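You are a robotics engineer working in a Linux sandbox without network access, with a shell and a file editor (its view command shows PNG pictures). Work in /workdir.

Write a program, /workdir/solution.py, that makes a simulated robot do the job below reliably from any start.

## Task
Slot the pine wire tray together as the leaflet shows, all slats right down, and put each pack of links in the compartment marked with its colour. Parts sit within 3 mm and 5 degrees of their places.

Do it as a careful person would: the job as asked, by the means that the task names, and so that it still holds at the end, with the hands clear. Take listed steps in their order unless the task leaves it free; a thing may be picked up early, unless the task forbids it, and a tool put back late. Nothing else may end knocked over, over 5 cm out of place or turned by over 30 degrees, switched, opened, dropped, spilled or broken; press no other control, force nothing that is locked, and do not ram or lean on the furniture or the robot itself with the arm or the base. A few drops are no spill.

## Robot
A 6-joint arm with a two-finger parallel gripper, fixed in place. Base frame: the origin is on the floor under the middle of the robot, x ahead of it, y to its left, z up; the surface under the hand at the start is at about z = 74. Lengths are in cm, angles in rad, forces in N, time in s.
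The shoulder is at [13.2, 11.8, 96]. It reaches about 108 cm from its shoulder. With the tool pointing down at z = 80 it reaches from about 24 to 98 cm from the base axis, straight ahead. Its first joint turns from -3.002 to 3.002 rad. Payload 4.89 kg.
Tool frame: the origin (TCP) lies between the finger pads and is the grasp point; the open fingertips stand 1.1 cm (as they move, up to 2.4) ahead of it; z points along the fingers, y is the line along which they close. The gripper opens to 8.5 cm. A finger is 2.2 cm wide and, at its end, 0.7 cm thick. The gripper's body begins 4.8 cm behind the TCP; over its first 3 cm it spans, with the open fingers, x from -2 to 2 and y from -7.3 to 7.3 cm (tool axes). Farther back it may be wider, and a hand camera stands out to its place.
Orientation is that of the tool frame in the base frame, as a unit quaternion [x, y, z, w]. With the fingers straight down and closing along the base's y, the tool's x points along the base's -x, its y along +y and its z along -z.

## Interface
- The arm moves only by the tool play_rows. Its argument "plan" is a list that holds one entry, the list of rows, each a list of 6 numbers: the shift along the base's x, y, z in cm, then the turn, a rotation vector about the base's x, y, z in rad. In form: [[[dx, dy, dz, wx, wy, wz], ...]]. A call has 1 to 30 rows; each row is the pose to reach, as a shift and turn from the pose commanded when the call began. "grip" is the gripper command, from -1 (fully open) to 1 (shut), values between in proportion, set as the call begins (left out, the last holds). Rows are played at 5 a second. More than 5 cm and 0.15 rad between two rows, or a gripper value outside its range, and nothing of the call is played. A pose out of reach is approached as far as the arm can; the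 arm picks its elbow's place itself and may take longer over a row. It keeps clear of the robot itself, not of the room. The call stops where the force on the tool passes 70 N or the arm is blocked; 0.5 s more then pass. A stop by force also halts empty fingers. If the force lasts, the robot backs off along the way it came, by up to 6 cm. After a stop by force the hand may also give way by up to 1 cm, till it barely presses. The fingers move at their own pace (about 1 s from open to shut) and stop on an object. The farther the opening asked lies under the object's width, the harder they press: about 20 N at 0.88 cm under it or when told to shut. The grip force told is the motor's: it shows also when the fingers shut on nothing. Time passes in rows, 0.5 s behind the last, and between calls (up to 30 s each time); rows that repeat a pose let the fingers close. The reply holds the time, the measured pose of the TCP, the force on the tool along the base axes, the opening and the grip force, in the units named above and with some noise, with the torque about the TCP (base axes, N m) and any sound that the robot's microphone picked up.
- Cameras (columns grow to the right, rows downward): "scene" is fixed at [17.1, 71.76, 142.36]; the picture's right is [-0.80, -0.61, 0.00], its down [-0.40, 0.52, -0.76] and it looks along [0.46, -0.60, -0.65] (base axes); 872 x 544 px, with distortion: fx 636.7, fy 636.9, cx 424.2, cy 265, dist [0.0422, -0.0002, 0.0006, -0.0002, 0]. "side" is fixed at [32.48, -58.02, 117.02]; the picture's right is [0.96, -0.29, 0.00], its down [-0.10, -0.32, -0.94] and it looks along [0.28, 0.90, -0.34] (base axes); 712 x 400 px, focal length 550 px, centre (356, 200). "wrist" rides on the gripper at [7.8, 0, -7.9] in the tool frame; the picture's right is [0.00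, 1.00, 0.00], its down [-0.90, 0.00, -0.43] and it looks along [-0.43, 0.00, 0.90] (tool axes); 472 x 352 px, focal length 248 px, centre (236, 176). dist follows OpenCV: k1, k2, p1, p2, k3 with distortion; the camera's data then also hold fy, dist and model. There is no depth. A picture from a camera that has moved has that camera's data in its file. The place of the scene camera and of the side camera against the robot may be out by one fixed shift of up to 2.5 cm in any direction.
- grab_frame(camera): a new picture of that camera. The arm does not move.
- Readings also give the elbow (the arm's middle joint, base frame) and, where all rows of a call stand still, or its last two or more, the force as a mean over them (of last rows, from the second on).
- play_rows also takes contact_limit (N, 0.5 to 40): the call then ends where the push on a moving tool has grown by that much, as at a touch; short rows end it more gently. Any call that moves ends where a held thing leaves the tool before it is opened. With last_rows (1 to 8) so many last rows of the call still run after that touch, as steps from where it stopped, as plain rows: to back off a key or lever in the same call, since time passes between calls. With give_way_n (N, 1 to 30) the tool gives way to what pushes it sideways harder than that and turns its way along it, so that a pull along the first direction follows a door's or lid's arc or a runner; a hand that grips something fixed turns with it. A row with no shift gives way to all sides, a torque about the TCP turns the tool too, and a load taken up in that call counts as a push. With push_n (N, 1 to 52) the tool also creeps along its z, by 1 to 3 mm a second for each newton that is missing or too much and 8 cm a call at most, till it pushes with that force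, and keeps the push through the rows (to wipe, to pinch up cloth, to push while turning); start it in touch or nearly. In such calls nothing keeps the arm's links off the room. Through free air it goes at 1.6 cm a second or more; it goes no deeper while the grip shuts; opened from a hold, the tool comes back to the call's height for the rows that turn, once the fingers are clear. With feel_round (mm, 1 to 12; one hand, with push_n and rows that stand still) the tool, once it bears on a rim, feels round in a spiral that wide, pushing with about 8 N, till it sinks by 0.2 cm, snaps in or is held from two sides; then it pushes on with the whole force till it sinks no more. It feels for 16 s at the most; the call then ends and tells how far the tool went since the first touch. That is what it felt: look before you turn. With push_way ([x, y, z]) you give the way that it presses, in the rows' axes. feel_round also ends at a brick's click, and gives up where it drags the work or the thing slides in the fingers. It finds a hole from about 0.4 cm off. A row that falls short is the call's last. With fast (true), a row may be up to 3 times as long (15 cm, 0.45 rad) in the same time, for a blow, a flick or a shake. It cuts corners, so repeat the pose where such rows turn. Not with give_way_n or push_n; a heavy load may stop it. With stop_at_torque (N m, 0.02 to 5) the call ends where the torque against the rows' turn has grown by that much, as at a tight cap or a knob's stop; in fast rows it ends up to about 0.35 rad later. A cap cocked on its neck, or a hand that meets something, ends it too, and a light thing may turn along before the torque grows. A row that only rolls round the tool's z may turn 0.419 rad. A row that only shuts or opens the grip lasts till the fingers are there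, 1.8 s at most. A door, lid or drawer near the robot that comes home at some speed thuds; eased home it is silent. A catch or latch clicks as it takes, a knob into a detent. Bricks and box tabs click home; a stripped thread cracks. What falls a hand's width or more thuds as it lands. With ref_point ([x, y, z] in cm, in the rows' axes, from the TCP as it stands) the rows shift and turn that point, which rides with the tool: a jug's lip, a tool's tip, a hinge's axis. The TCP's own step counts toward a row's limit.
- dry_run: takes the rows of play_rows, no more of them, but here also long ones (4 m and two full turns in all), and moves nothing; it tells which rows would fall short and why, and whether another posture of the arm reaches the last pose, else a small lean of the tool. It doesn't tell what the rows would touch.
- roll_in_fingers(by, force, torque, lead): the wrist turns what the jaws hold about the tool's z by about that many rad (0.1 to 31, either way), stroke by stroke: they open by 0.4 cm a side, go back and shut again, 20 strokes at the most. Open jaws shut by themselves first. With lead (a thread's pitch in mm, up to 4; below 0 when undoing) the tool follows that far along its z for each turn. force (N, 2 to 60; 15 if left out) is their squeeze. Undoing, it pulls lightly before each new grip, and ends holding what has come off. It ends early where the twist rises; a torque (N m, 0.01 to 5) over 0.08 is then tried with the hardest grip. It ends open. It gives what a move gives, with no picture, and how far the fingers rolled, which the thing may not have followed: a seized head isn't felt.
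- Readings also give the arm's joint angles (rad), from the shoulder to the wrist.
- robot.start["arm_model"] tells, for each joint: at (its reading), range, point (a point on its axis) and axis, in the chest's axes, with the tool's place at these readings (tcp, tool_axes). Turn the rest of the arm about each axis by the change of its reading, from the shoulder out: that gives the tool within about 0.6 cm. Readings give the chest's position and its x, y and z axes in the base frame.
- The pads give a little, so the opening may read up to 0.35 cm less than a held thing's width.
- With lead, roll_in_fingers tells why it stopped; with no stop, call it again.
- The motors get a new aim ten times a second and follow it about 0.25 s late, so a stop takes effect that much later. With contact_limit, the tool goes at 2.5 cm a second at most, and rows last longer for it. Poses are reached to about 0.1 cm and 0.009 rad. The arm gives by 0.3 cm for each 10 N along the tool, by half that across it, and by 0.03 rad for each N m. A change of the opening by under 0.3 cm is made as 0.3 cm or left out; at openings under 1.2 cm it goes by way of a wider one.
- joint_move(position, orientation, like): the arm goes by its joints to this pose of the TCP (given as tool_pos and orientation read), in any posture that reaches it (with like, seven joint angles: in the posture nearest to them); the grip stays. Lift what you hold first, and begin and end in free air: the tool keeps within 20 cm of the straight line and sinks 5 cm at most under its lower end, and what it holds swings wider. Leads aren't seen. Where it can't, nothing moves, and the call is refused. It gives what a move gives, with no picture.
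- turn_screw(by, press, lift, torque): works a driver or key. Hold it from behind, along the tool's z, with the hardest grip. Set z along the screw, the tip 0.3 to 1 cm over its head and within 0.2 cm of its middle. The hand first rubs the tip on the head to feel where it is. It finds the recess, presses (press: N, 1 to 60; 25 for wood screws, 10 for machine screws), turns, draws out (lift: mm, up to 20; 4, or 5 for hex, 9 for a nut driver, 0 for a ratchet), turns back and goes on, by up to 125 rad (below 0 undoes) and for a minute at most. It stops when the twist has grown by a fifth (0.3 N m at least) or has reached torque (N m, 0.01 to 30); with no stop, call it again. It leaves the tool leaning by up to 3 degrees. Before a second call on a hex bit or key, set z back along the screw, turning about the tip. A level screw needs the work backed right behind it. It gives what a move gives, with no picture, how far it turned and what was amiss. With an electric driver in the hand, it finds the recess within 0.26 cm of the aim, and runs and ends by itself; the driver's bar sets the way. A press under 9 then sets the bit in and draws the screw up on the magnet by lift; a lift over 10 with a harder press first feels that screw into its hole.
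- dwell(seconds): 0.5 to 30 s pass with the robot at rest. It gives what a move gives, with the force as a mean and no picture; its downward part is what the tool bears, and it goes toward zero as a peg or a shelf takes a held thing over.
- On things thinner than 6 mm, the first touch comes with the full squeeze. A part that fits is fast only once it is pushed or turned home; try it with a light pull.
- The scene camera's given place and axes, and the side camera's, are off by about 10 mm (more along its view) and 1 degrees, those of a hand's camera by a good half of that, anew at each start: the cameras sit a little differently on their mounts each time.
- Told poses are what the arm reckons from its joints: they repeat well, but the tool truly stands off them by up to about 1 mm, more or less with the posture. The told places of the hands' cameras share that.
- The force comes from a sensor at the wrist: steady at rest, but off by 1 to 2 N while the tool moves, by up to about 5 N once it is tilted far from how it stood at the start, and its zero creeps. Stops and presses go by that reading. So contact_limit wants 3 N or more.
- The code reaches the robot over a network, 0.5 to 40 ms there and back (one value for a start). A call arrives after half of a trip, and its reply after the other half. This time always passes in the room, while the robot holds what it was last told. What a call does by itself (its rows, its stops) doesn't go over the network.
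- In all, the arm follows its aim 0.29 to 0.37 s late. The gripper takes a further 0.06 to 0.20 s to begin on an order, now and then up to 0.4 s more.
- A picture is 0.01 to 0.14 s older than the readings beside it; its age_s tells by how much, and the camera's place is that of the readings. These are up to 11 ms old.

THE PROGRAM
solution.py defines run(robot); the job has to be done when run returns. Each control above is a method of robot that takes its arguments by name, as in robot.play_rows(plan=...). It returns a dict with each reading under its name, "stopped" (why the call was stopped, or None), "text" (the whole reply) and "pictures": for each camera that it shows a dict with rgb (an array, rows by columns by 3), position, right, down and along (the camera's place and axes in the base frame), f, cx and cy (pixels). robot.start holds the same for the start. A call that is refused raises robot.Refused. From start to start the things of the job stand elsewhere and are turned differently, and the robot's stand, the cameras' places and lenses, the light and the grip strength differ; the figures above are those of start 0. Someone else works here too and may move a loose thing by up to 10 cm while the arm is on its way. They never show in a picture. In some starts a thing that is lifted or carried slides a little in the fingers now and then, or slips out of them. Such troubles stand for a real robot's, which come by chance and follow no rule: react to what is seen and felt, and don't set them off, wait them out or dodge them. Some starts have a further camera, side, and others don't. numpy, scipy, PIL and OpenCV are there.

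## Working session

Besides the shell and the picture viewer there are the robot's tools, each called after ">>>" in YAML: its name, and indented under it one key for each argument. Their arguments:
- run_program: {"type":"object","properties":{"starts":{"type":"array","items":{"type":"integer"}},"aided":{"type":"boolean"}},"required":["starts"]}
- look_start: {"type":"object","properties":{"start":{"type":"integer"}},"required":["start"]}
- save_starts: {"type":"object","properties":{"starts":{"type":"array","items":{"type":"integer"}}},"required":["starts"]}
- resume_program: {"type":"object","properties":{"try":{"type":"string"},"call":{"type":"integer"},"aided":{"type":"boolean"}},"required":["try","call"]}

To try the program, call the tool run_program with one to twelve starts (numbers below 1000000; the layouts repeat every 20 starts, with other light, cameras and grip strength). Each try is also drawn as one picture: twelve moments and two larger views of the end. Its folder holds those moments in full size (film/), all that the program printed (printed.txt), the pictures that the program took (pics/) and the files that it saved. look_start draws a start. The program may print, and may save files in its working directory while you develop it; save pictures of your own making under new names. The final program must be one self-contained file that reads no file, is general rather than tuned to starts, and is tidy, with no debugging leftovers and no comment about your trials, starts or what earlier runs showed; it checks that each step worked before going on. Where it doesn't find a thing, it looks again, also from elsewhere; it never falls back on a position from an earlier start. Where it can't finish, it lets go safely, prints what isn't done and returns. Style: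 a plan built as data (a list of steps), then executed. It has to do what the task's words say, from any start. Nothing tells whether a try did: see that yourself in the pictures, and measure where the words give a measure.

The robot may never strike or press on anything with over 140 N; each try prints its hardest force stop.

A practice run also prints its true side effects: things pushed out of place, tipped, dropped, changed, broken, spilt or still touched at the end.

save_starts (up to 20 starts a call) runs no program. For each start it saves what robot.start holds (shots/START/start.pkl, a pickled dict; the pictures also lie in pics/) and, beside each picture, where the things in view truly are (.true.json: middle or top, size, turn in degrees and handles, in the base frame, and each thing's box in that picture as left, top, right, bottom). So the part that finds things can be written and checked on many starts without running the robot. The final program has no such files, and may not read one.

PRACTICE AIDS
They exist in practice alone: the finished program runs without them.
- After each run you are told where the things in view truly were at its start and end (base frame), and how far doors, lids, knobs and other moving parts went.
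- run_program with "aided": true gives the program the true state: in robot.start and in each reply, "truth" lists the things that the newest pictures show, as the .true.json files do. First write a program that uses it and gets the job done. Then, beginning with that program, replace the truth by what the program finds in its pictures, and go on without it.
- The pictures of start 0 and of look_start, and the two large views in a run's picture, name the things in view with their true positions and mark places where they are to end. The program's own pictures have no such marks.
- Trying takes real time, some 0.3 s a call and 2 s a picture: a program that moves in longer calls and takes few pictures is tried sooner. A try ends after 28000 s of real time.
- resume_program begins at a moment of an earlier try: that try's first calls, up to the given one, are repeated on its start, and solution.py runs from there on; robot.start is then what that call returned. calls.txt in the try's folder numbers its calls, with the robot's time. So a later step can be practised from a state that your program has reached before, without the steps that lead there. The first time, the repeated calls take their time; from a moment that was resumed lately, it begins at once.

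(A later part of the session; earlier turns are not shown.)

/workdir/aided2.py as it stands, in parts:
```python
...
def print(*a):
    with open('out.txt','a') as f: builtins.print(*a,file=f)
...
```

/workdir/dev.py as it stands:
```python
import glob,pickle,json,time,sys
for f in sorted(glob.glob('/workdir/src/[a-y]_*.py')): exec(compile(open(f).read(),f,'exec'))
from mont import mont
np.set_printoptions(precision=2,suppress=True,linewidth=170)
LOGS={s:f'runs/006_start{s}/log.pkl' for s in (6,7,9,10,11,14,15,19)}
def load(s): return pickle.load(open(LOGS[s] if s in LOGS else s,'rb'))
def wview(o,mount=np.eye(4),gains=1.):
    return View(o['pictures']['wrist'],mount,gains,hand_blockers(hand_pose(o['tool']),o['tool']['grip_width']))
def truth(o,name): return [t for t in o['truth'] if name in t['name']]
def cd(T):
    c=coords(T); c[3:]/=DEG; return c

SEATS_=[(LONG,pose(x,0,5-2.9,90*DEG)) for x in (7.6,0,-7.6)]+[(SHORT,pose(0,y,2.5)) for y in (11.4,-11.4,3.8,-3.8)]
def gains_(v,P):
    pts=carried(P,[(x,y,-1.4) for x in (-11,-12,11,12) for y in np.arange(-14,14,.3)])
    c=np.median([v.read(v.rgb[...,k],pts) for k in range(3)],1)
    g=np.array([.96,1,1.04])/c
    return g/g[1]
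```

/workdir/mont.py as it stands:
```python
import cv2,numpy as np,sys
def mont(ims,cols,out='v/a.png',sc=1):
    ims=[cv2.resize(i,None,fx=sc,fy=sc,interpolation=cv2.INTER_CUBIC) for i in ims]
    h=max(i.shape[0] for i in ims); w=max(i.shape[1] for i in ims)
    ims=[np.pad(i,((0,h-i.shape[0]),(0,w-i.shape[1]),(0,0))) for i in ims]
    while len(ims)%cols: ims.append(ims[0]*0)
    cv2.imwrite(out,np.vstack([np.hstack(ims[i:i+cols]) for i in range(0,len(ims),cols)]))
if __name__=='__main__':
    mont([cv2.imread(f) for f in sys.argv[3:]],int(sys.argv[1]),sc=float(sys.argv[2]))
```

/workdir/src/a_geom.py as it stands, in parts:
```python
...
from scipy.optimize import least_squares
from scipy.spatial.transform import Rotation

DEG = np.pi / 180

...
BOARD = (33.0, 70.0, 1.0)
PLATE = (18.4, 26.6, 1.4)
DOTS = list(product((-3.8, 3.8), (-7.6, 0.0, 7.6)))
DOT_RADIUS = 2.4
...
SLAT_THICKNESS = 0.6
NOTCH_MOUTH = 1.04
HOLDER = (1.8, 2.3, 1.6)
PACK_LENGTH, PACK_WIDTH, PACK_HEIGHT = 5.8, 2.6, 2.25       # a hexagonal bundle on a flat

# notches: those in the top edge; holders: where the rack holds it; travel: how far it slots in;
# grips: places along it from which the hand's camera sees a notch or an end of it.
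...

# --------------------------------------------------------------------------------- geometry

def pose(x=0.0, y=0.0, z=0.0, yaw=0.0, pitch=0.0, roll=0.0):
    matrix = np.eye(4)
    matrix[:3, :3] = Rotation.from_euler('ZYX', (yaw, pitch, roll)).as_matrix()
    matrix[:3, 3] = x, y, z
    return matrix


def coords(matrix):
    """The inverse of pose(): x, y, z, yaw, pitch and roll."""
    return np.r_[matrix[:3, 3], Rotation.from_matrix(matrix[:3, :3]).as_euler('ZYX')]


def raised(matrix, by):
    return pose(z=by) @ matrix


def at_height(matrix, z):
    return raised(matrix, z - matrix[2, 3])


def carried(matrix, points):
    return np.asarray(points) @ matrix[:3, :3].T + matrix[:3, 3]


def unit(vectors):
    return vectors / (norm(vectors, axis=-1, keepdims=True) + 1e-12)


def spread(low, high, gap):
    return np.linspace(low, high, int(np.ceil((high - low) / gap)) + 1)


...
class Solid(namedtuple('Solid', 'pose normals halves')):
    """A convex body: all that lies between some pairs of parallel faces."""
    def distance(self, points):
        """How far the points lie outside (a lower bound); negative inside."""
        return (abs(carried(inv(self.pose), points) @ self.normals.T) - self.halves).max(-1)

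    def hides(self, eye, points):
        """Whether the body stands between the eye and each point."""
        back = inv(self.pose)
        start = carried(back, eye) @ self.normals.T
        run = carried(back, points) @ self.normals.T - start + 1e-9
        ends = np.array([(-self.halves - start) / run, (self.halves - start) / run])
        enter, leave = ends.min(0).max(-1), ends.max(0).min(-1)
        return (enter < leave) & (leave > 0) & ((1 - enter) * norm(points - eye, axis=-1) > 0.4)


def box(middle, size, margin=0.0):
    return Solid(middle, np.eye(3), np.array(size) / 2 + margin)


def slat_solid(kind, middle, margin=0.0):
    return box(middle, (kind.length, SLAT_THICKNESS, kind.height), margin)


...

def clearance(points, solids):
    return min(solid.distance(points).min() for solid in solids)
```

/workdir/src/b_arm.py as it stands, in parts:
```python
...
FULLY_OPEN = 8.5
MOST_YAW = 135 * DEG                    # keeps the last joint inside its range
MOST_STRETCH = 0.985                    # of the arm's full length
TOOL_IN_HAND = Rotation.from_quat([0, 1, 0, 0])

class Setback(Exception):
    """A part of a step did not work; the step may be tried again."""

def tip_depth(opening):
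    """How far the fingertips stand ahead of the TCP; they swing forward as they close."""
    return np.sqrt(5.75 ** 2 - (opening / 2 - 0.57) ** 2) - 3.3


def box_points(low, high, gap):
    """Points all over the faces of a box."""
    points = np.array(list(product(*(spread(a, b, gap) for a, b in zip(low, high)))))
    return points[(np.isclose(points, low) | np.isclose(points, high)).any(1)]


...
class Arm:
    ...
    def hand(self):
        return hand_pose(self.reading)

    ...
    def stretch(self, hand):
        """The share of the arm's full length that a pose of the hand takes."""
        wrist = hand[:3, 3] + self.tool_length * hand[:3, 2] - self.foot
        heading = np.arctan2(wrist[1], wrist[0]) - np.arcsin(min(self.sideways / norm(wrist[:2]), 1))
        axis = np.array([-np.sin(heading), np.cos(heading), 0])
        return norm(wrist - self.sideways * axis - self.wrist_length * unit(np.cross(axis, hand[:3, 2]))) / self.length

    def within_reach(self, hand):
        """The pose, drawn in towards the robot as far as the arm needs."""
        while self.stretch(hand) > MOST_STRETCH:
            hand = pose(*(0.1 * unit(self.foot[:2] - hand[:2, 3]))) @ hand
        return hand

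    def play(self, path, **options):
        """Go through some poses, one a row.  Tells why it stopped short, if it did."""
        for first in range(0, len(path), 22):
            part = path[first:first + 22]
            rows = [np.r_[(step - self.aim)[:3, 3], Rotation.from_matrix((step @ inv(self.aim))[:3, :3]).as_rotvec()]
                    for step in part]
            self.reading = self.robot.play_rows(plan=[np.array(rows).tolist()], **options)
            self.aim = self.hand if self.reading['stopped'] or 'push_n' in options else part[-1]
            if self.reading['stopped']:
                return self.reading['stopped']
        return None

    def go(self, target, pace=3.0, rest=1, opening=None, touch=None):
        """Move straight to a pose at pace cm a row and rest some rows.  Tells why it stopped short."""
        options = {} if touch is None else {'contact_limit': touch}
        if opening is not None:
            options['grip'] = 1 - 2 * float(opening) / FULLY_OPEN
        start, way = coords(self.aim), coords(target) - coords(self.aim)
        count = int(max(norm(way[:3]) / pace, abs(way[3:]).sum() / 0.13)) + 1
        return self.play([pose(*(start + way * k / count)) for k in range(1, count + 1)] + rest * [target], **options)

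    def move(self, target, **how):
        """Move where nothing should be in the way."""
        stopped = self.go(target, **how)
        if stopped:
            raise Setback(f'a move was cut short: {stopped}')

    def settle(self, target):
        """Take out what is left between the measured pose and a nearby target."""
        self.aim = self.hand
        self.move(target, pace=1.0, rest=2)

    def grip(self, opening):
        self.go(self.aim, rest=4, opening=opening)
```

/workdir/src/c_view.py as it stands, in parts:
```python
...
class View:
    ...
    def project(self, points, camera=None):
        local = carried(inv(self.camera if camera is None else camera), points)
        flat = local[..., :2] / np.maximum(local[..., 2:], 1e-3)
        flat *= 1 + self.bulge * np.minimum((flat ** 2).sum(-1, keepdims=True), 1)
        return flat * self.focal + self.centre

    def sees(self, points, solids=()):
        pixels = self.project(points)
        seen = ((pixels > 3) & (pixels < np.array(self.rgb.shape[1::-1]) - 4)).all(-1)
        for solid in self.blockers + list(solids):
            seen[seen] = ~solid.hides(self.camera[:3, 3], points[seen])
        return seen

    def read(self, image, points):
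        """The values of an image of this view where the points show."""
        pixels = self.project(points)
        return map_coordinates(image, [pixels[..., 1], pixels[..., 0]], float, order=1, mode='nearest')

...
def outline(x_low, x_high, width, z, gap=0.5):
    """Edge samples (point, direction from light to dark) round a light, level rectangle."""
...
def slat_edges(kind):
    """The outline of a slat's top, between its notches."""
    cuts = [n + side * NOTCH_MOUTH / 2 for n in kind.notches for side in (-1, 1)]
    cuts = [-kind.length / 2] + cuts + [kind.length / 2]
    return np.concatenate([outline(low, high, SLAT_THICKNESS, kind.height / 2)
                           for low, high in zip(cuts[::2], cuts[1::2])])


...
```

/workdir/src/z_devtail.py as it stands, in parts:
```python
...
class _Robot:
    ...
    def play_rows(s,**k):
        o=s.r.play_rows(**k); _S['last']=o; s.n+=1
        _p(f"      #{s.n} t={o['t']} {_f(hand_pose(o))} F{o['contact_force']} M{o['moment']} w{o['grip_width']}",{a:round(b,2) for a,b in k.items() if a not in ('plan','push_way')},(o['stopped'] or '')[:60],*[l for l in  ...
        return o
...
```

View /workdir/v/a.png

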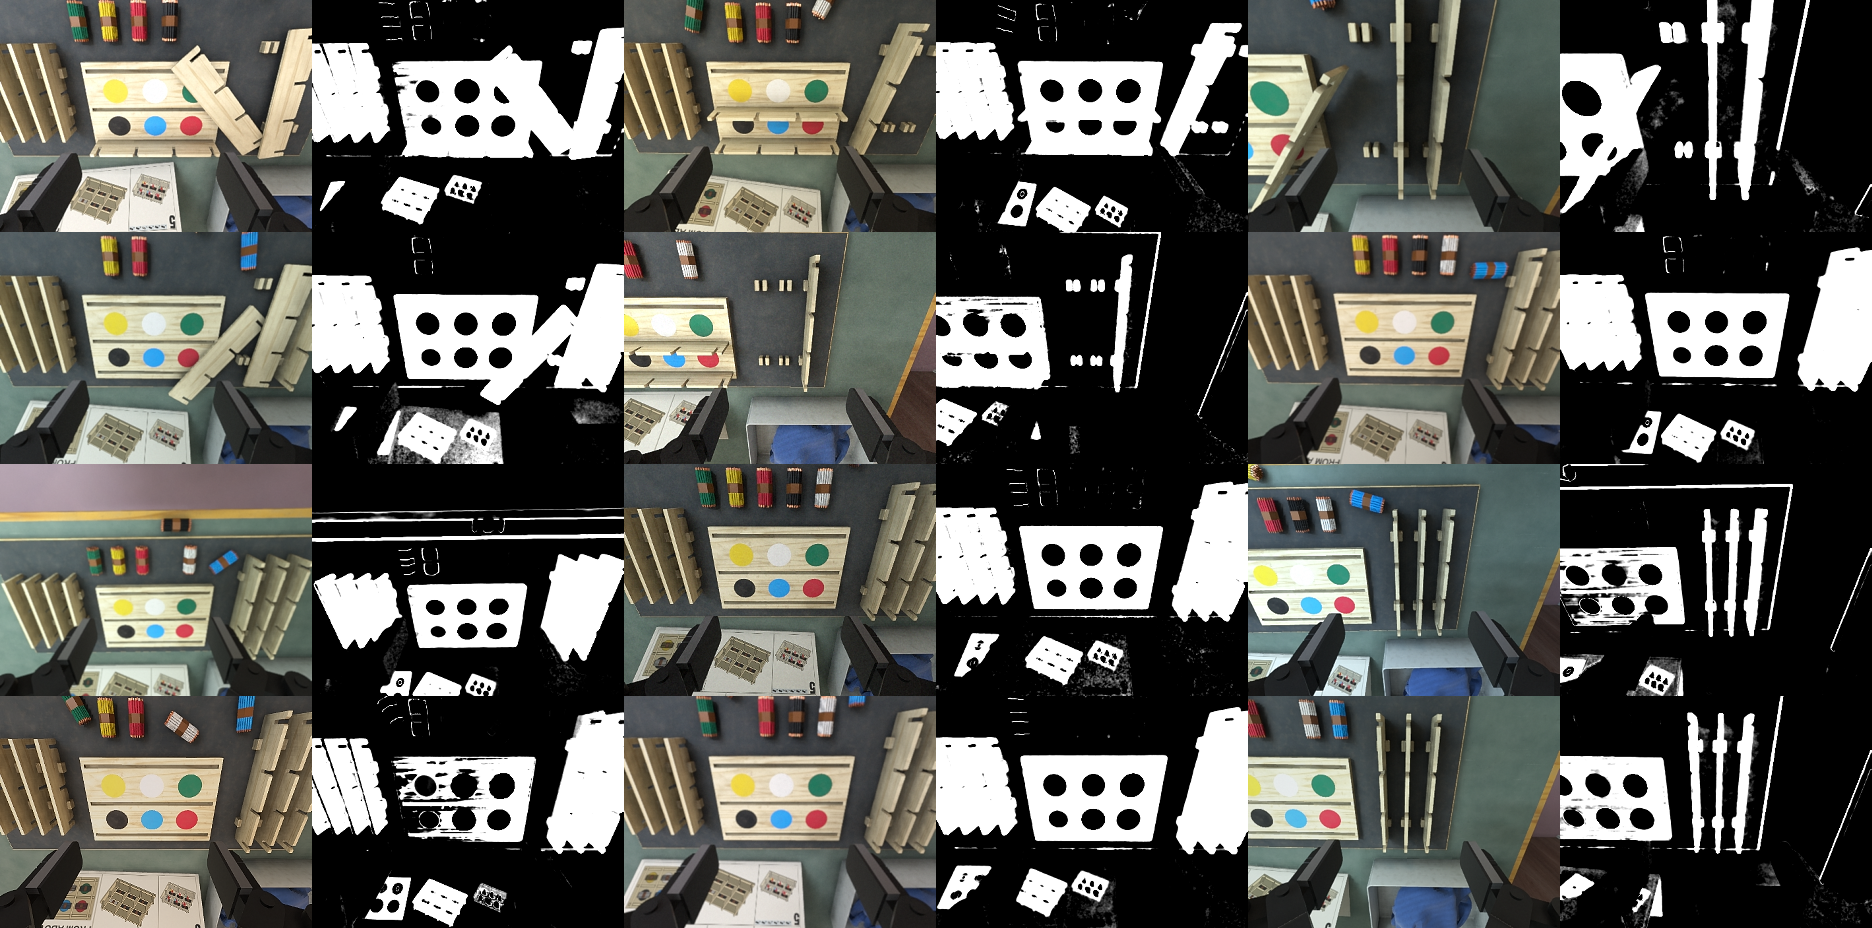

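```bash
cd /workdir && cat >> src/d_find.py <<'E'
def stray_pine(view, tray, dots, solids):
    """Per pixel: 1 on pine that no known thing explains, 0 where nothing can be told, below 0 off pine."""
    hue, saturation, value = view.hsv
    glare = (view.rgb.max(2) > 245) & (saturation < 0.2)
    pine = np.uint8(glare | (abs(hue - 52) < 24) & (saturation < 0.5) & (value * (saturation - 0.03) > 6))
    red, near = view.rgb[..., 0], np.ones((5, 5))
    pine &= cv2.erode(pine, near) | (2 * red > cv2.erode(red, near) + cv2.dilate(red, near))
    floor = view.on_level(tray[2, 3])
    dotted = np.any([norm(floor - dot, axis=-1) < DOT_RADIUS - 0.25 for dot in carried(tray, dots)], 0)
    table = view.on_level(tray[2, 3] - 3)
    plain = view.sees(table, [solid.grown(0.25) for solid in solids[1:]])
    plain &= dotted | view.sees(table, [solids[0].grown(0.25)])
    return np.float32(np.where(pine, plain, -1.5) * view.sees(table))


def find_stray_slat(views, evidence, kind, board):
    """The pose, any way up, in which a slat best covers the stray pine of all views, and how well."""
    chance = np.random.default_rng(0)
    size = np.array(kind.size)
    body = (Halton(3, scramble=False).random(1500) - 0.5) * size
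    notched = abs(body[:, :1] - kind.notches).min(1) < SLAT_THICKNESS / 2
    body = body[~(notched & (body[:, 2] * kind.notch_side > 0))]

    def cover(guesses, count, images):
        turns = Rotation.from_euler('ZYX', guesses[:, 3:]).as_matrix()
        points = body[:count] @ turns.transpose(0, 2, 1) + guesses[:, None, :3]
        areas = [abs(unit(view.camera[:3, 3] - guesses[:, None, :3]) @ turns)[:, 0] @ (size.prod() / size) for view in views]
        return np.mean([area * view.read(image, points).mean(1) for view, image, area in zip(views, images, areas)], 0)

    spots = np.concatenate([view.on_level(board[2, 3] + z)[cv2.erode(image, np.ones((4, 4))) > 0]
                            for view, image in zip(views, evidence) for z in range(9)])
    spots = spots[box(board, (*BOARD[:2], 20)).distance(spots) < 2]
    if not len(spots):
        return None, 0
    found = []
    for roll in np.array([0, 0, 45, 90, -45, -90]) * DEG:
        yaw, along = chance.uniform(-0.5, 0.5, (2, 4000)) * [[np.pi], [kind.length]]
        guesses = np.c_[chance.choice(spots, 4000) + (along * [np.cos(yaw), np.sin(yaw), 0 * yaw]).T, yaw, 0 * yaw, 0 * yaw + roll]
        for blur in np.geomspace(0.8, 0.1, 12):
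            images = [cv2.GaussianBlur(image, (0, 0), 7 * blur) for image in evidence]
            scores = cover(guesses, int(50 / blur), images)
            best = guesses[np.argsort(-scores)[:int(100 * blur)]]
            guesses = np.r_[best, np.repeat(best, 12, 0) + chance.normal(size=(12 * len(best), 6)) * blur * (1, 1, 1, 0.08, 0.08, 0.3)]
        found.append((pose(*best[0]), scores.max()))
    return found


E
python - <<'E'
p='src/a_geom.py'; s=open(p).read()
s=s.replace("from scipy.spatial.transform import Rotation\n","from scipy.spatial.transform import Rotation\nfrom scipy.stats.qmc import Halton\n")
a=s.index("# notches: those"); b=s.index("# ----------------------------------------------------------------------------------- geometry"[:20]+"-"*5) if False else s.index("\n\n# --------------------------------------------------------------------------------- geometry")
s=s[:a]+'''# notches, holders and grips are places along a slat; notch_side is 1 for notches in its top edge
# and -1 for its bottom edge; travel is how far it slots in.
SlatKind = namedtuple('SlatKind', 'name count size notches notch_side holders grips travel')
LONG = SlatKind('long slat', 3, (25.4, SLAT_THICKNESS, 5.8), (-11.4, -3.8, 3.8, 11.4), 1, (-8, 8), (0, -1.5), 0.8)
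SHORT = SlatKind('short slat', 4, (17.8, SLAT_THICKNESS, 5.0), (-7.6, 0, 7.6), -1, (-3.8, 3.8), (-1.9, -3.8), 5.0)
'''+s[b:]
s=s.replace('''    def hides(self''','''    def grown(self, margin):
        return self._replace(halves=self.halves + margin)

    def hides(self''')
s=s.replace('''def box(middle, size, margin=0.0):
    return Solid(middle, np.eye(3), np.array(size) / 2 + margin)


def slat_solid(kind, middle, margin=0.0):
    return box(middle, (kind.length, SLAT_THICKNESS, kind.height), margin)
''','''def box(middle, size):
    return Solid(middle, np.eye(3), np.array(size) / 2)
''')
open(p,'w').write(s)
p='src/c_view.py'; s=open(p).read()
s=s.replace('''    def sees(self''','''    def on_level(self, z):
        """The point at a height that each pixel shows (for a lens without distortion)."""
        pixels = np.stack(np.meshgrid(*map(np.arange, self.rgb.shape[1::-1])), -1)
        rays = np.dstack([(pixels - self.centre) / self.focal, np.ones(pixels.shape[:2])]) @ self.camera[:3, :3].T
        return self.camera[:3, 3] + rays * (z - self.camera[2, 3]) / np.minimum(rays[..., 2:], -0.01)

    def sees(self''')
s=s.replace('''    cuts = [n + side * NOTCH_MOUTH / 2 for n in kind.notches for side in (-1, 1)]
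    cuts = [-kind.length / 2] + cuts + [kind.length / 2]
    return np.concatenate([outline(low, high, SLAT_THICKNESS, kind.height / 2)
                           for low, high in zip(cuts[::2], cuts[1::2])])''','''    length, thickness, height = kind.size
    cuts = [n + side * NOTCH_MOUTH / 2 for n in kind.notches for side in (-1, 1) if kind.notch_side > 0]
    cuts = [-length / 2] + cuts + [length / 2]
    return np.concatenate([outline(low, high, thickness, height / 2) for low, high in zip(cuts[::2], cuts[1::2])])''')
open(p,'w').write(s)
p='src/d_find.py'; s=open(p).read()
s=s.replace("kind.length","kind.size[0]").replace("kind.height","kind.size[2]")
open(p,'w').write(s)
E
cat >> dev.py <<'E'
def slat_solid(kind,T): return box(T,kind.size)
def draw_box(im,v,T,size,col):
    c=np.array(list(product(*[(-s/2,s/2) for s in size]))); p=v.project(carried(T,c))
    for i in range(8):
        for j in range(i):
            if (c[i]!=c[j]).sum()==1: cv2.line(im,tuple((p[i]*16).astype(int)),tuple((p[j]*16).astype(int)),col if c[i][2]+c[j][2]<=0 else (0,0,255),1,cv2.LINE_AA,4)
E
cat > t12.py <<'E'
from dev import *
S=pickle.load(open('S.pkl','rb'))
ims=[]
for run,ks in (('010_start10',range(23,29)),('010_start12',range(27,33)),('010_start15',range(24,30)),('010_start6',range(23,29))):
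    L=load(f'runs/{run}/log.pkl'); mount,plate,g=S[run]
    vs=[wview(L[k],mount,g) for k in ks]
    T={tuple(t['centre']):t for k in ks for t in truth(L[k],'slat')}
    board=plate@pose(-3.5,0,-1.4)
    solids=[box(raised(plate,-.7),PLATE)]+[box(board@pose(x,y,.8),HOLDER) for x,y in list(product((-8,8),(20,24.5,29)))+list(product((-3.8,3.8),(-18,-22,-26,-30)))]
    for t in T.values():
        kind=LONG if 'long' in t['name'] else SHORT
        if t['tilt']==0 and not (run=='010_start12' and kind==LONG and t['centre'][1]>40): solids.append(box(pose(*t['centre'],(t['yaw']+(90 if kind==SHORT else 0))*DEG),kind.size))
        else: print('true',t)
    t0=time.time()
    ev=[stray_pine(v,plate,[d for d in DOTS if d!=(-3.8,0)],solids) for v in vs]; t1=time.time()
    r=find_stray_slat(vs,ev,LONG,board)
    for w,s in r: print('  ',cd(w),round(s,1))
    print(t1-t0,time.time()-t1)
    w=max(r,key=lambda x:x[1])[0]
    for k in (0,4,5):
        im=vs[k].rgb[...,::-1].astype(np.uint8).copy(); draw_box(im,vs[k],w,LONG.size,(255,0,255)); ims+=[im,np.dstack([(ev[k]+1.5)*100]*3).astype(np.uint8)]
mont(ims,6,sc=.66)
E
python t12.py
```

```text
true {'name': 'long notched slat', 'centre': [70.2, 39.6, 78.9], 'size': [25.4, 0.6, 5.8], 'yaw': -7.0, 'tilt': 5, 'foot_top_z': [75.0, 82.8]}Traceback (most recent call last):
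  File "/workdir/t12.py", line 15, in <module>
    ev=[stray_pine(v,plate,[d for d in DOTS if d!=(-3.8,0)],solids) for v in vs]; t1=time.time()
        ~~~~~~~~~~^^^^^^^^^^^^^^^^^^^^^^^^^^^^^^^^^^^^^^^^^^^^^^^^^
  File "/workdir/src/d_find.py", line 98, in stray_pine
    dotted = np.any([norm(floor - dot, axis=-1) < DOT_RADIUS - 0.25 for dot in carried(tray, dots)], 0)
                                                                               ~~~~~~~^^^^^^^^^^^^
  File "/workdir/src/a_geom.py", line 65, in carried
    return np.asarray(points) @ matrix[:3, :3].T + matrix[:3, 3]
           ~~~~~~~~~~~~~~~~~~~^~~~~~~~~~~~~~~~~~
ValueError: matmul: Input operand 1 has a mismatch in its core dimension 0, with gufunc signature (n?,k),(k,m?)->(n?,m?) (size 3 is different from 2)
```

View /workdir/v/a.png

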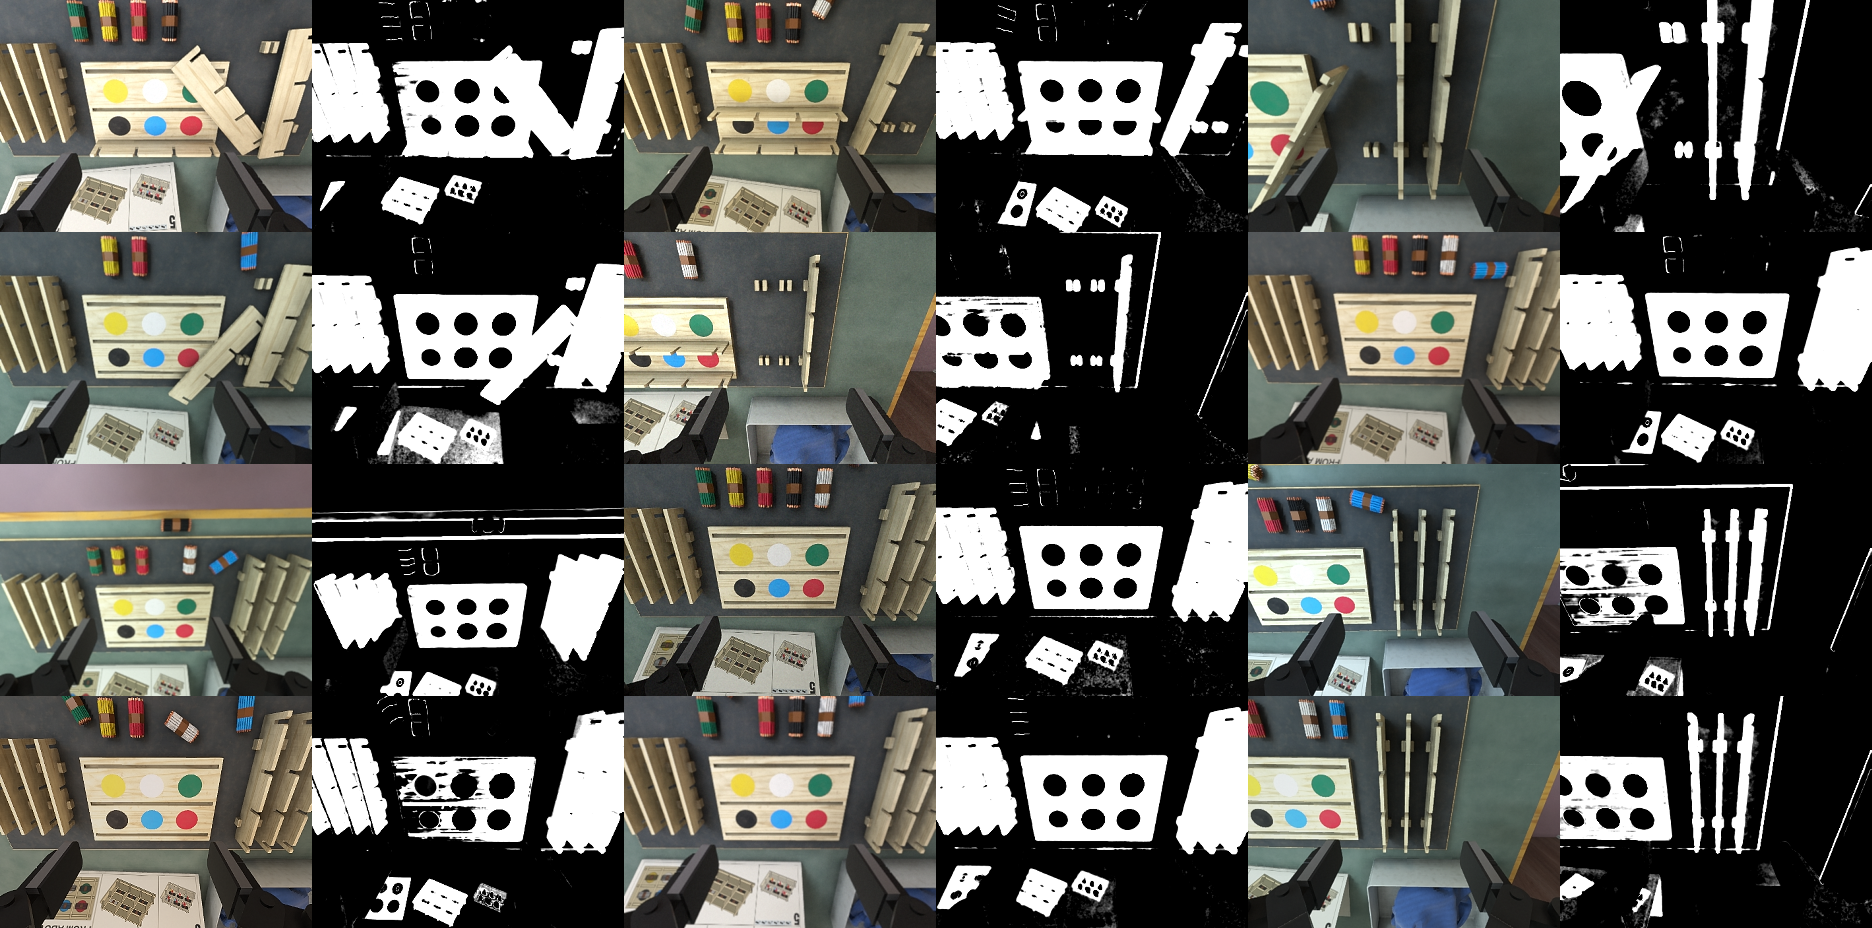

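```bash
cd /workdir && python - <<'E'
p='src/d_find.py'; s=open(p).read()
s=s.replace("[norm(floor - dot, axis=-1) < DOT_RADIUS - 0.25 for dot in carried(tray, dots)]","[norm(floor - dot, axis=-1) < DOT_RADIUS - 0.25 for dot in dots]").replace("floor = view.on_level(tray[2, 3])","floor = carried(inv(tray), view.on_level(tray[2, 3]))[..., :2]")
s=s.replace("[cv2.GaussianBlur(image, (0, 0), 7 * blur) for","[np.pad(cv2.GaussianBlur(image, (0, 0), 7 * blur)[1:-1, 1:-1], 1) for")
open(p,'w').write(s)
E
python t12.py
```

```text
true {'name': 'long notched slat', 'centre': [70.2, 39.6, 78.9], 'size': [25.4, 0.6, 5.8], 'yaw': -7.0, 'tilt': 5, 'foot_top_z': [75.0, 82.8]}
   [70.26 39.57 78.79 -7.38  4.77 -1.01] 25.3
   [70.3  39.62 78.65 -7.11  4.5  -1.11] 25.3
   [ 77.44  23.1   83.3  -84.91   4.29  36.3 ] -0.1
   [ 84.06  40.01  79.87   6.9   -5.8  165.2 ] 1.7
   [81.04 38.21 79.11 -8.84 -5.48 -2.05] 8.9
   [ 93.79  41.37  85.22  18.87  14.77 -89.11] 0.0
4.607565402984619 5.330026149749756
true {'name': 'long notched slat', 'centre': [79.6, 50.1, 77.9], 'size': [25.4, 0.6, 5.8], 'yaw': 0.0, 'tilt': 0, 'foot_top_z': [75.0, 80.8]}
   [79.69 50.39 77.54 -0.48 -0.83 -2.34] 32.6
   [79.62 50.26 77.74  0.2  -0.28 -2.52] 32.7
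   [101.     1.86  79.44 -97.63   1.32 -27.9 ] 13.5
   [102.86   0.98  77.84  81.03   1.96  54.33] 13.5
   [  99.39    4.73   81.33   77.48    3.02 -113.53] 11.5
   [ 100.83    1.28   79.31   79.09    4.59 -110.12] 14.4
4.939166307449341 4.939157485961914
true {'name': 'long notched slat', 'centre': [67.6, 24.5, 76.8], 'size': [25.4, 0.6, 5.8], 'yaw': 41.0, 'tilt': 90, 'foot_top_z': [76.4, 77.3]}
true {'name': 'long notched slat', 'centre': [66.4, 36.1, 77.2], 'size': [25.4, 0.6, 5.8], 'yaw': 3.0, 'tilt': 98, 'foot_top_z': [76.3, 78.1]}
   [66.75 36.08 76.82  1.24 -1.13 85.74] 55.3
   [ 66.72  36.2   76.54  -1.24  -3.28 -90.76] 53.1
   [66.77 36.04 76.9   1.91 -1.07 84.28] 55.6
   [66.61 36.05 76.94  1.82 -1.38 84.86] 55.7
   [ 66.65  36.11  77.13   2.34  -1.58 -92.3 ] 56.2
   [ 66.53  36.08  77.16   2.38  -1.43 -94.41] 56.4
4.436353921890259 4.328149795532227
true {'name': 'long notched slat', 'centre': [77.2, 24.4, 76.7], 'size': [25.4, 0.6, 5.8], 'yaw': -37.0, 'tilt': 96, 'foot_top_z': [75.0, 78.4]}
true {'name': 'long notched slat', 'centre': [71.2, 35.6, 76.9], 'size': [25.4, 0.6, 5.8], 'yaw': -3.0, 'tilt': 90, 'foot_top_z': [76.6, 77.2]}
   [ 70.55  32.69  73.92 -53.68 -11.84 -85.96] 53.5
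   [ 69.91  32.53  74.84 -49.24  -4.78 -80.44] 52.3
   [ 70.65  32.1   74.21 -50.17  -9.37  95.42] 54.4
   [ 70.55  32.16  74.1  -50.96 -10.92  95.7 ] 54.4
   [ 70.47  32.65  73.82 -53.18 -13.55 -83.18] 53.6
   [ 71.59  35.88  75.99  -3.32  -2.07 -94.92] 55.9
4.880499601364136 4.554469108581543
```

```bash
cd /workdir && cp -r src src_old && python - <<'E'
p='src/a_geom.py'; s=open(p).read()
s=s.replace("PACK_LENGTH, PACK_WIDTH, PACK_HEIGHT = 5.8, 2.6, 2.25       # a hexagonal bundle on a flat","PACK = PACK_LENGTH, PACK_WIDTH, PACK_HEIGHT = 5.8, 2.6, 2.25    # a hexagonal bundle on a flat")
s=s.replace('''def clearance(points''','''def corners(size):
    return np.array(list(product((-0.5, 0.5), repeat=3))) * size


def box_points(low, high, gap):
    """Points all over the faces of a box."""
    points = np.array(list(product(*(spread(a, b, gap) for a, b in zip(low, high)))))
    return points[(np.isclose(points, low) | np.isclose(points, high)).any(1)]


def clearance(points''')
open(p,'w').write(s)

p='src/b_arm.py'; s=open(p).read()
a=s.index("def box_points"); b=s.index("@cache")
s=s[:a]+s[b:]
s=s.replace("TOOL_IN_HAND =","PLAY = np.repeat((0.08, 0.007), 3)      # how far the joints' play lets the hand stand off its aim\nTOOL_IN_HAND =")
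s=s.replace("MOST_STRETCH = 0.985                    # of the arm's full length","MOST_TILT = 50 * DEG\nLEAST_STRETCH, MOST_STRETCH = 0.2, 0.985    # of the arm's full length")
a=s.index("    def play(self")
s=s[:a]+'''    def play(self, path, **options):
        """Go through some poses, one a row.  Tells why it stopped short, if it did."""
        for first in range(0, len(path), 22):
            part = path[first:first + 22]
            shifts = [(step - self.aim)[:3, 3] for step in part]
            turns = Rotation.from_matrix([(step @ inv(self.aim))[:3, :3] for step in part]).as_rotvec()
            try:
                self.reading = self.robot.play_rows(plan=[np.c_[shifts, turns].tolist()], **options)
            except self.robot.Refused as refusal:
                raise Setback(f'a move was refused: {refusal}') from refusal
            if self.reading['stopped']:
                self.aim = self.hand
                return self.reading['stopped']
            self.aim = part[-1]
        return None

    def line(self, target, pace, rest):
        """The poses straight to a target at pace cm a row, and some rows of rest there."""
        start, way = coords(self.aim), coords(target) - coords(self.aim)
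        count = int(max(norm(way[:3]) / pace, abs(way[3:]).sum() / min(0.045 * pace, 0.13))) + 1
        return [pose(*(start + way * k / count)) for k in range(1, count + 1)] + rest * [target]

    def move(self, target, pace=3.0, rest=1, **options):
        """Move where nothing should be in the way."""
        stopped = self.play(self.line(target, pace, rest), **options)
        if stopped:
            raise Setback(f'a move was cut short ({stopped})')
        off = coords(self.hand) - coords(self.aim)
        self.aim = pose(*(coords(self.hand) - np.clip(off, -PLAY, PLAY)))

    def lower(self, by, force, pace=0.25):
        """Go straight down, at most till the hand pushes with a force; the height that it gets to."""
        start = self.aim
        if self.play(self.line(raised(start, -by), pace, 2), contact_limit=force):
            self.aim = at_height(start, self.aim[2, 3])
        return self.hand[2, 3]

    def stir(self, radius, force):
        """Circle round while pushing down with a force; the height that the hand gets to."""
        radii = np.interp(range(1, 22), (0, 3, 17, 20), (0, radius, radius, 0))
        path = [pose(r * np.cos(k * 30 * DEG), r * np.sin(k * 30 * DEG)) @ self.aim for k, r in enumerate(radii)]
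        self.play(path, push_n=force, push_way=[0, 0, -1])
        return self.hand[2, 3]

    def grip(self, opening):
        self.play(5 * [self.aim], grip=grip_for(opening))


'''
s=s.replace('''def tip_depth''','''def grip_for(opening):
    return 1 - 2 * float(opening) / FULLY_OPEN


def tip_depth''')
s=s.replace('''    def within_reach(self''','''    def can_take(self, hand):
        """Whether a pose keeps the wrist in its range and away from the robot itself."""
        return abs(coords(hand)[3]) < MOST_YAW and hand[2, 2] > np.cos(MOST_TILT) and self.stretch(hand) > LEAST_STRETCH

    def within_reach(self''')
open(p,'w').write(s)

p='src/d_find.py'; s=open(p).read()
a=s.index("def find_stray_slat")
s=s[:a]+'''class SlatSearch:
    """Seeks the pose, any way up, in which a slat covers the most stray pine in some views."""

    def __init__(self, kind, views, evidence, solids):
        self.views, self.evidence, self.solids = views, evidence, solids
        self.chance = np.random.default_rng(0)
        self.size = np.array(kind.size)
        body = (Halton(3, scramble=False).random(1500) - 0.5) * self.size
        notched = abs(body[:, :1] - kind.notches).min(1) < SLAT_THICKNESS / 2
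        self.body = body[~(notched & (body[:, 2] * kind.notch_side > 0))]

    def cover(self, guesses, blur):
        """For rows of coords: the area of stray pine that each covers, less what sinks into solids."""
        turns = Rotation.from_euler('ZYX', guesses[:, 3:]).as_matrix()
        points = self.body[:int(60 / blur)] @ turns.transpose(0, 2, 1) + guesses[:, None, :3]
        total = sum(100 * np.minimum(solid.distance(points[:, :60]), 0).mean(1) for solid in self.solids)
        for view, image in zip(self.views, self.evidence):
            image = np.pad(cv2.GaussianBlur(image, (0, 0), 7 * blur)[1:-1, 1:-1], 1)
            facing = abs(unit(view.camera[:3, 3] - guesses[:, None, :3]) @ turns)[:, 0]
            total += facing @ (self.size.prod() / self.size) * view.read(image, points).mean(1) / len(self.views)
        return total

    def improve(self, guesses, first_blur):
        """Keep the best guesses and vary them, ever more finely; the best cover and its pose."""
        for blur in np.geomspace(first_blur, 0.07, 14):
            scores = self.cover(guesses, blur)
            best = guesses[np.argsort(-scores)[:int(100 * blur)]]
            changes = self.chance.normal(size=(int(1200 * blur), 6)) * blur * (1, 1, 1, 0.08, 0.08, 0.3)
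            guesses = np.r_[best, self.chance.choice(best, len(changes)) + changes]
        return scores.max(), pose(*best[0])

    def best_in(self, middle, size):
        """The best pose within a box, or None if no slat shows there."""
        spots = carried(middle, self.chance.uniform(-0.5, 0.5, (200000, 3)) * size)
        support = sum(view.read(image, spots) for view, image in zip(self.views, self.evidence))
        spots = spots[np.argsort(-support)[:int(3e7 / np.prod(size))]]
        found = []
        for roll in np.array([0, 0, 45, 90, -45, -90]) * DEG:
            yaw, along = self.chance.uniform(-0.5, 0.5, (2, 3000)) * [[np.pi], [self.size[0]]]
            x, y, z = self.chance.choice(spots, 3000).T
            guesses = np.broadcast_arrays(x + along * np.cos(yaw), y + along * np.sin(yaw), z, yaw, 0, roll)
            found.append(self.improve(np.transpose(guesses), 0.7))
        where = max(found, key=lambda result: result[0])[1]
        ways_up = [way for way in (where, where @ pose(roll=np.pi)) if way[2, 2] > -0.8]
        cover, where = max((self.improve(coords(way)[None], 0.2) for way in ways_up), key=lambda result: result[0])
        self.score = cover
        return where if cover > 2 else None


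'''
open(p,'w').write(s)
E
cat > t12.py <<'E'
from dev import *
S=pickle.load(open('S.pkl','rb'))
ims=[]
for run,ks in (('010_start10',range(23,29)),('010_start12',range(27,33)),('010_start15',range(24,30)),('010_start6',range(23,29))):
    L=load(f'runs/{run}/log.pkl'); mount,plate,g=S[run]
    vs=[wview(L[k],mount,g) for k in ks]
    T={tuple(t['centre']):t for k in ks for t in truth(L[k],'slat')}
    board=plate@pose(-3.5,0,-1.4)
    solids=[box(raised(plate,-.7),PLATE)]+[box(board@pose(x,y,.8),HOLDER) for x,y in list(product((-8,8),(20,24.5,29)))+list(product((-3.8,3.8),(-18,-22,-26,-30)))]
    n=0
    for t in T.values():
        kind=LONG if 'long' in t['name'] else SHORT
        if t['tilt']==0 and not (run=='010_start12' and kind==LONG and t['centre'][1]>40): solids.append(box(pose(*t['centre'],(t['yaw']+(90 if kind==SHORT else 0))*DEG),kind.size))
        else: print('true',t['centre'],t['yaw'],t['tilt']); n+=1
    for _ in range(n+1):
        t0=time.time()
        ev=[stray_pine(v,plate,[d for d in DOTS if d!=(-3.8,0)],solids) for v in vs]; t1=time.time()
        s=SlatSearch(LONG,vs,ev,solids+[box(raised(board,-10),(33,70,20)),box(raised(board,-11),(300,300,20))]); w=s.best_in(raised(board,5),(37,76,12))
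        print('   ',None if w is None else cd(w),round(s.score,1),round(t1-t0,1),round(time.time()-t1,1))
        if w is not None: solids.append(box(w,LONG.size))
E
python t12.py
```

```text
true [70.2, 39.6, 78.9] -7.0 5
    [70.22 39.61 78.75 -6.97  4.55 -1.36] 25.7 5.3 10.8
    None 0.1 5.0 16.1
true [79.6, 50.1, 77.9] 0.0 0
    [79.33 50.1  77.99 -0.13 -0.53 -3.39] 32.2 4.9 11.3
    [ 100.85    1.19   79.25   80.66    3.64 -110.78] 14.3 5.1 13.0
true [67.6, 24.5, 76.8] 41.0 90
true [66.4, 36.1, 77.2] 3.0 98
    [ 66.56  36.07  77.24   2.29  -1.66 -93.81] 57.2 4.7 12.8
    [ 67.65  24.39  76.74  40.51  -0.49 -88.34] 39.2 5.0 11.4
    [ 90.46   4.47  80.53  81.28 -13.05  11.67] 9.5 4.5 11.1
true [77.2, 24.4, 76.7] -37.0 96
true [71.2, 35.6, 76.9] -3.0 90
    [ 71.31  35.68  76.55  -2.6    0.36 -91.55] 55.9 4.4 13.1
    [ 77.26  24.57  76.5  -37.52  -5.47 -92.46] 47.7 4.5 11.1
    [  91.33   -8.82   78.15  -69.16   19.18 -110.95] 6.5 4.4 12.0
```

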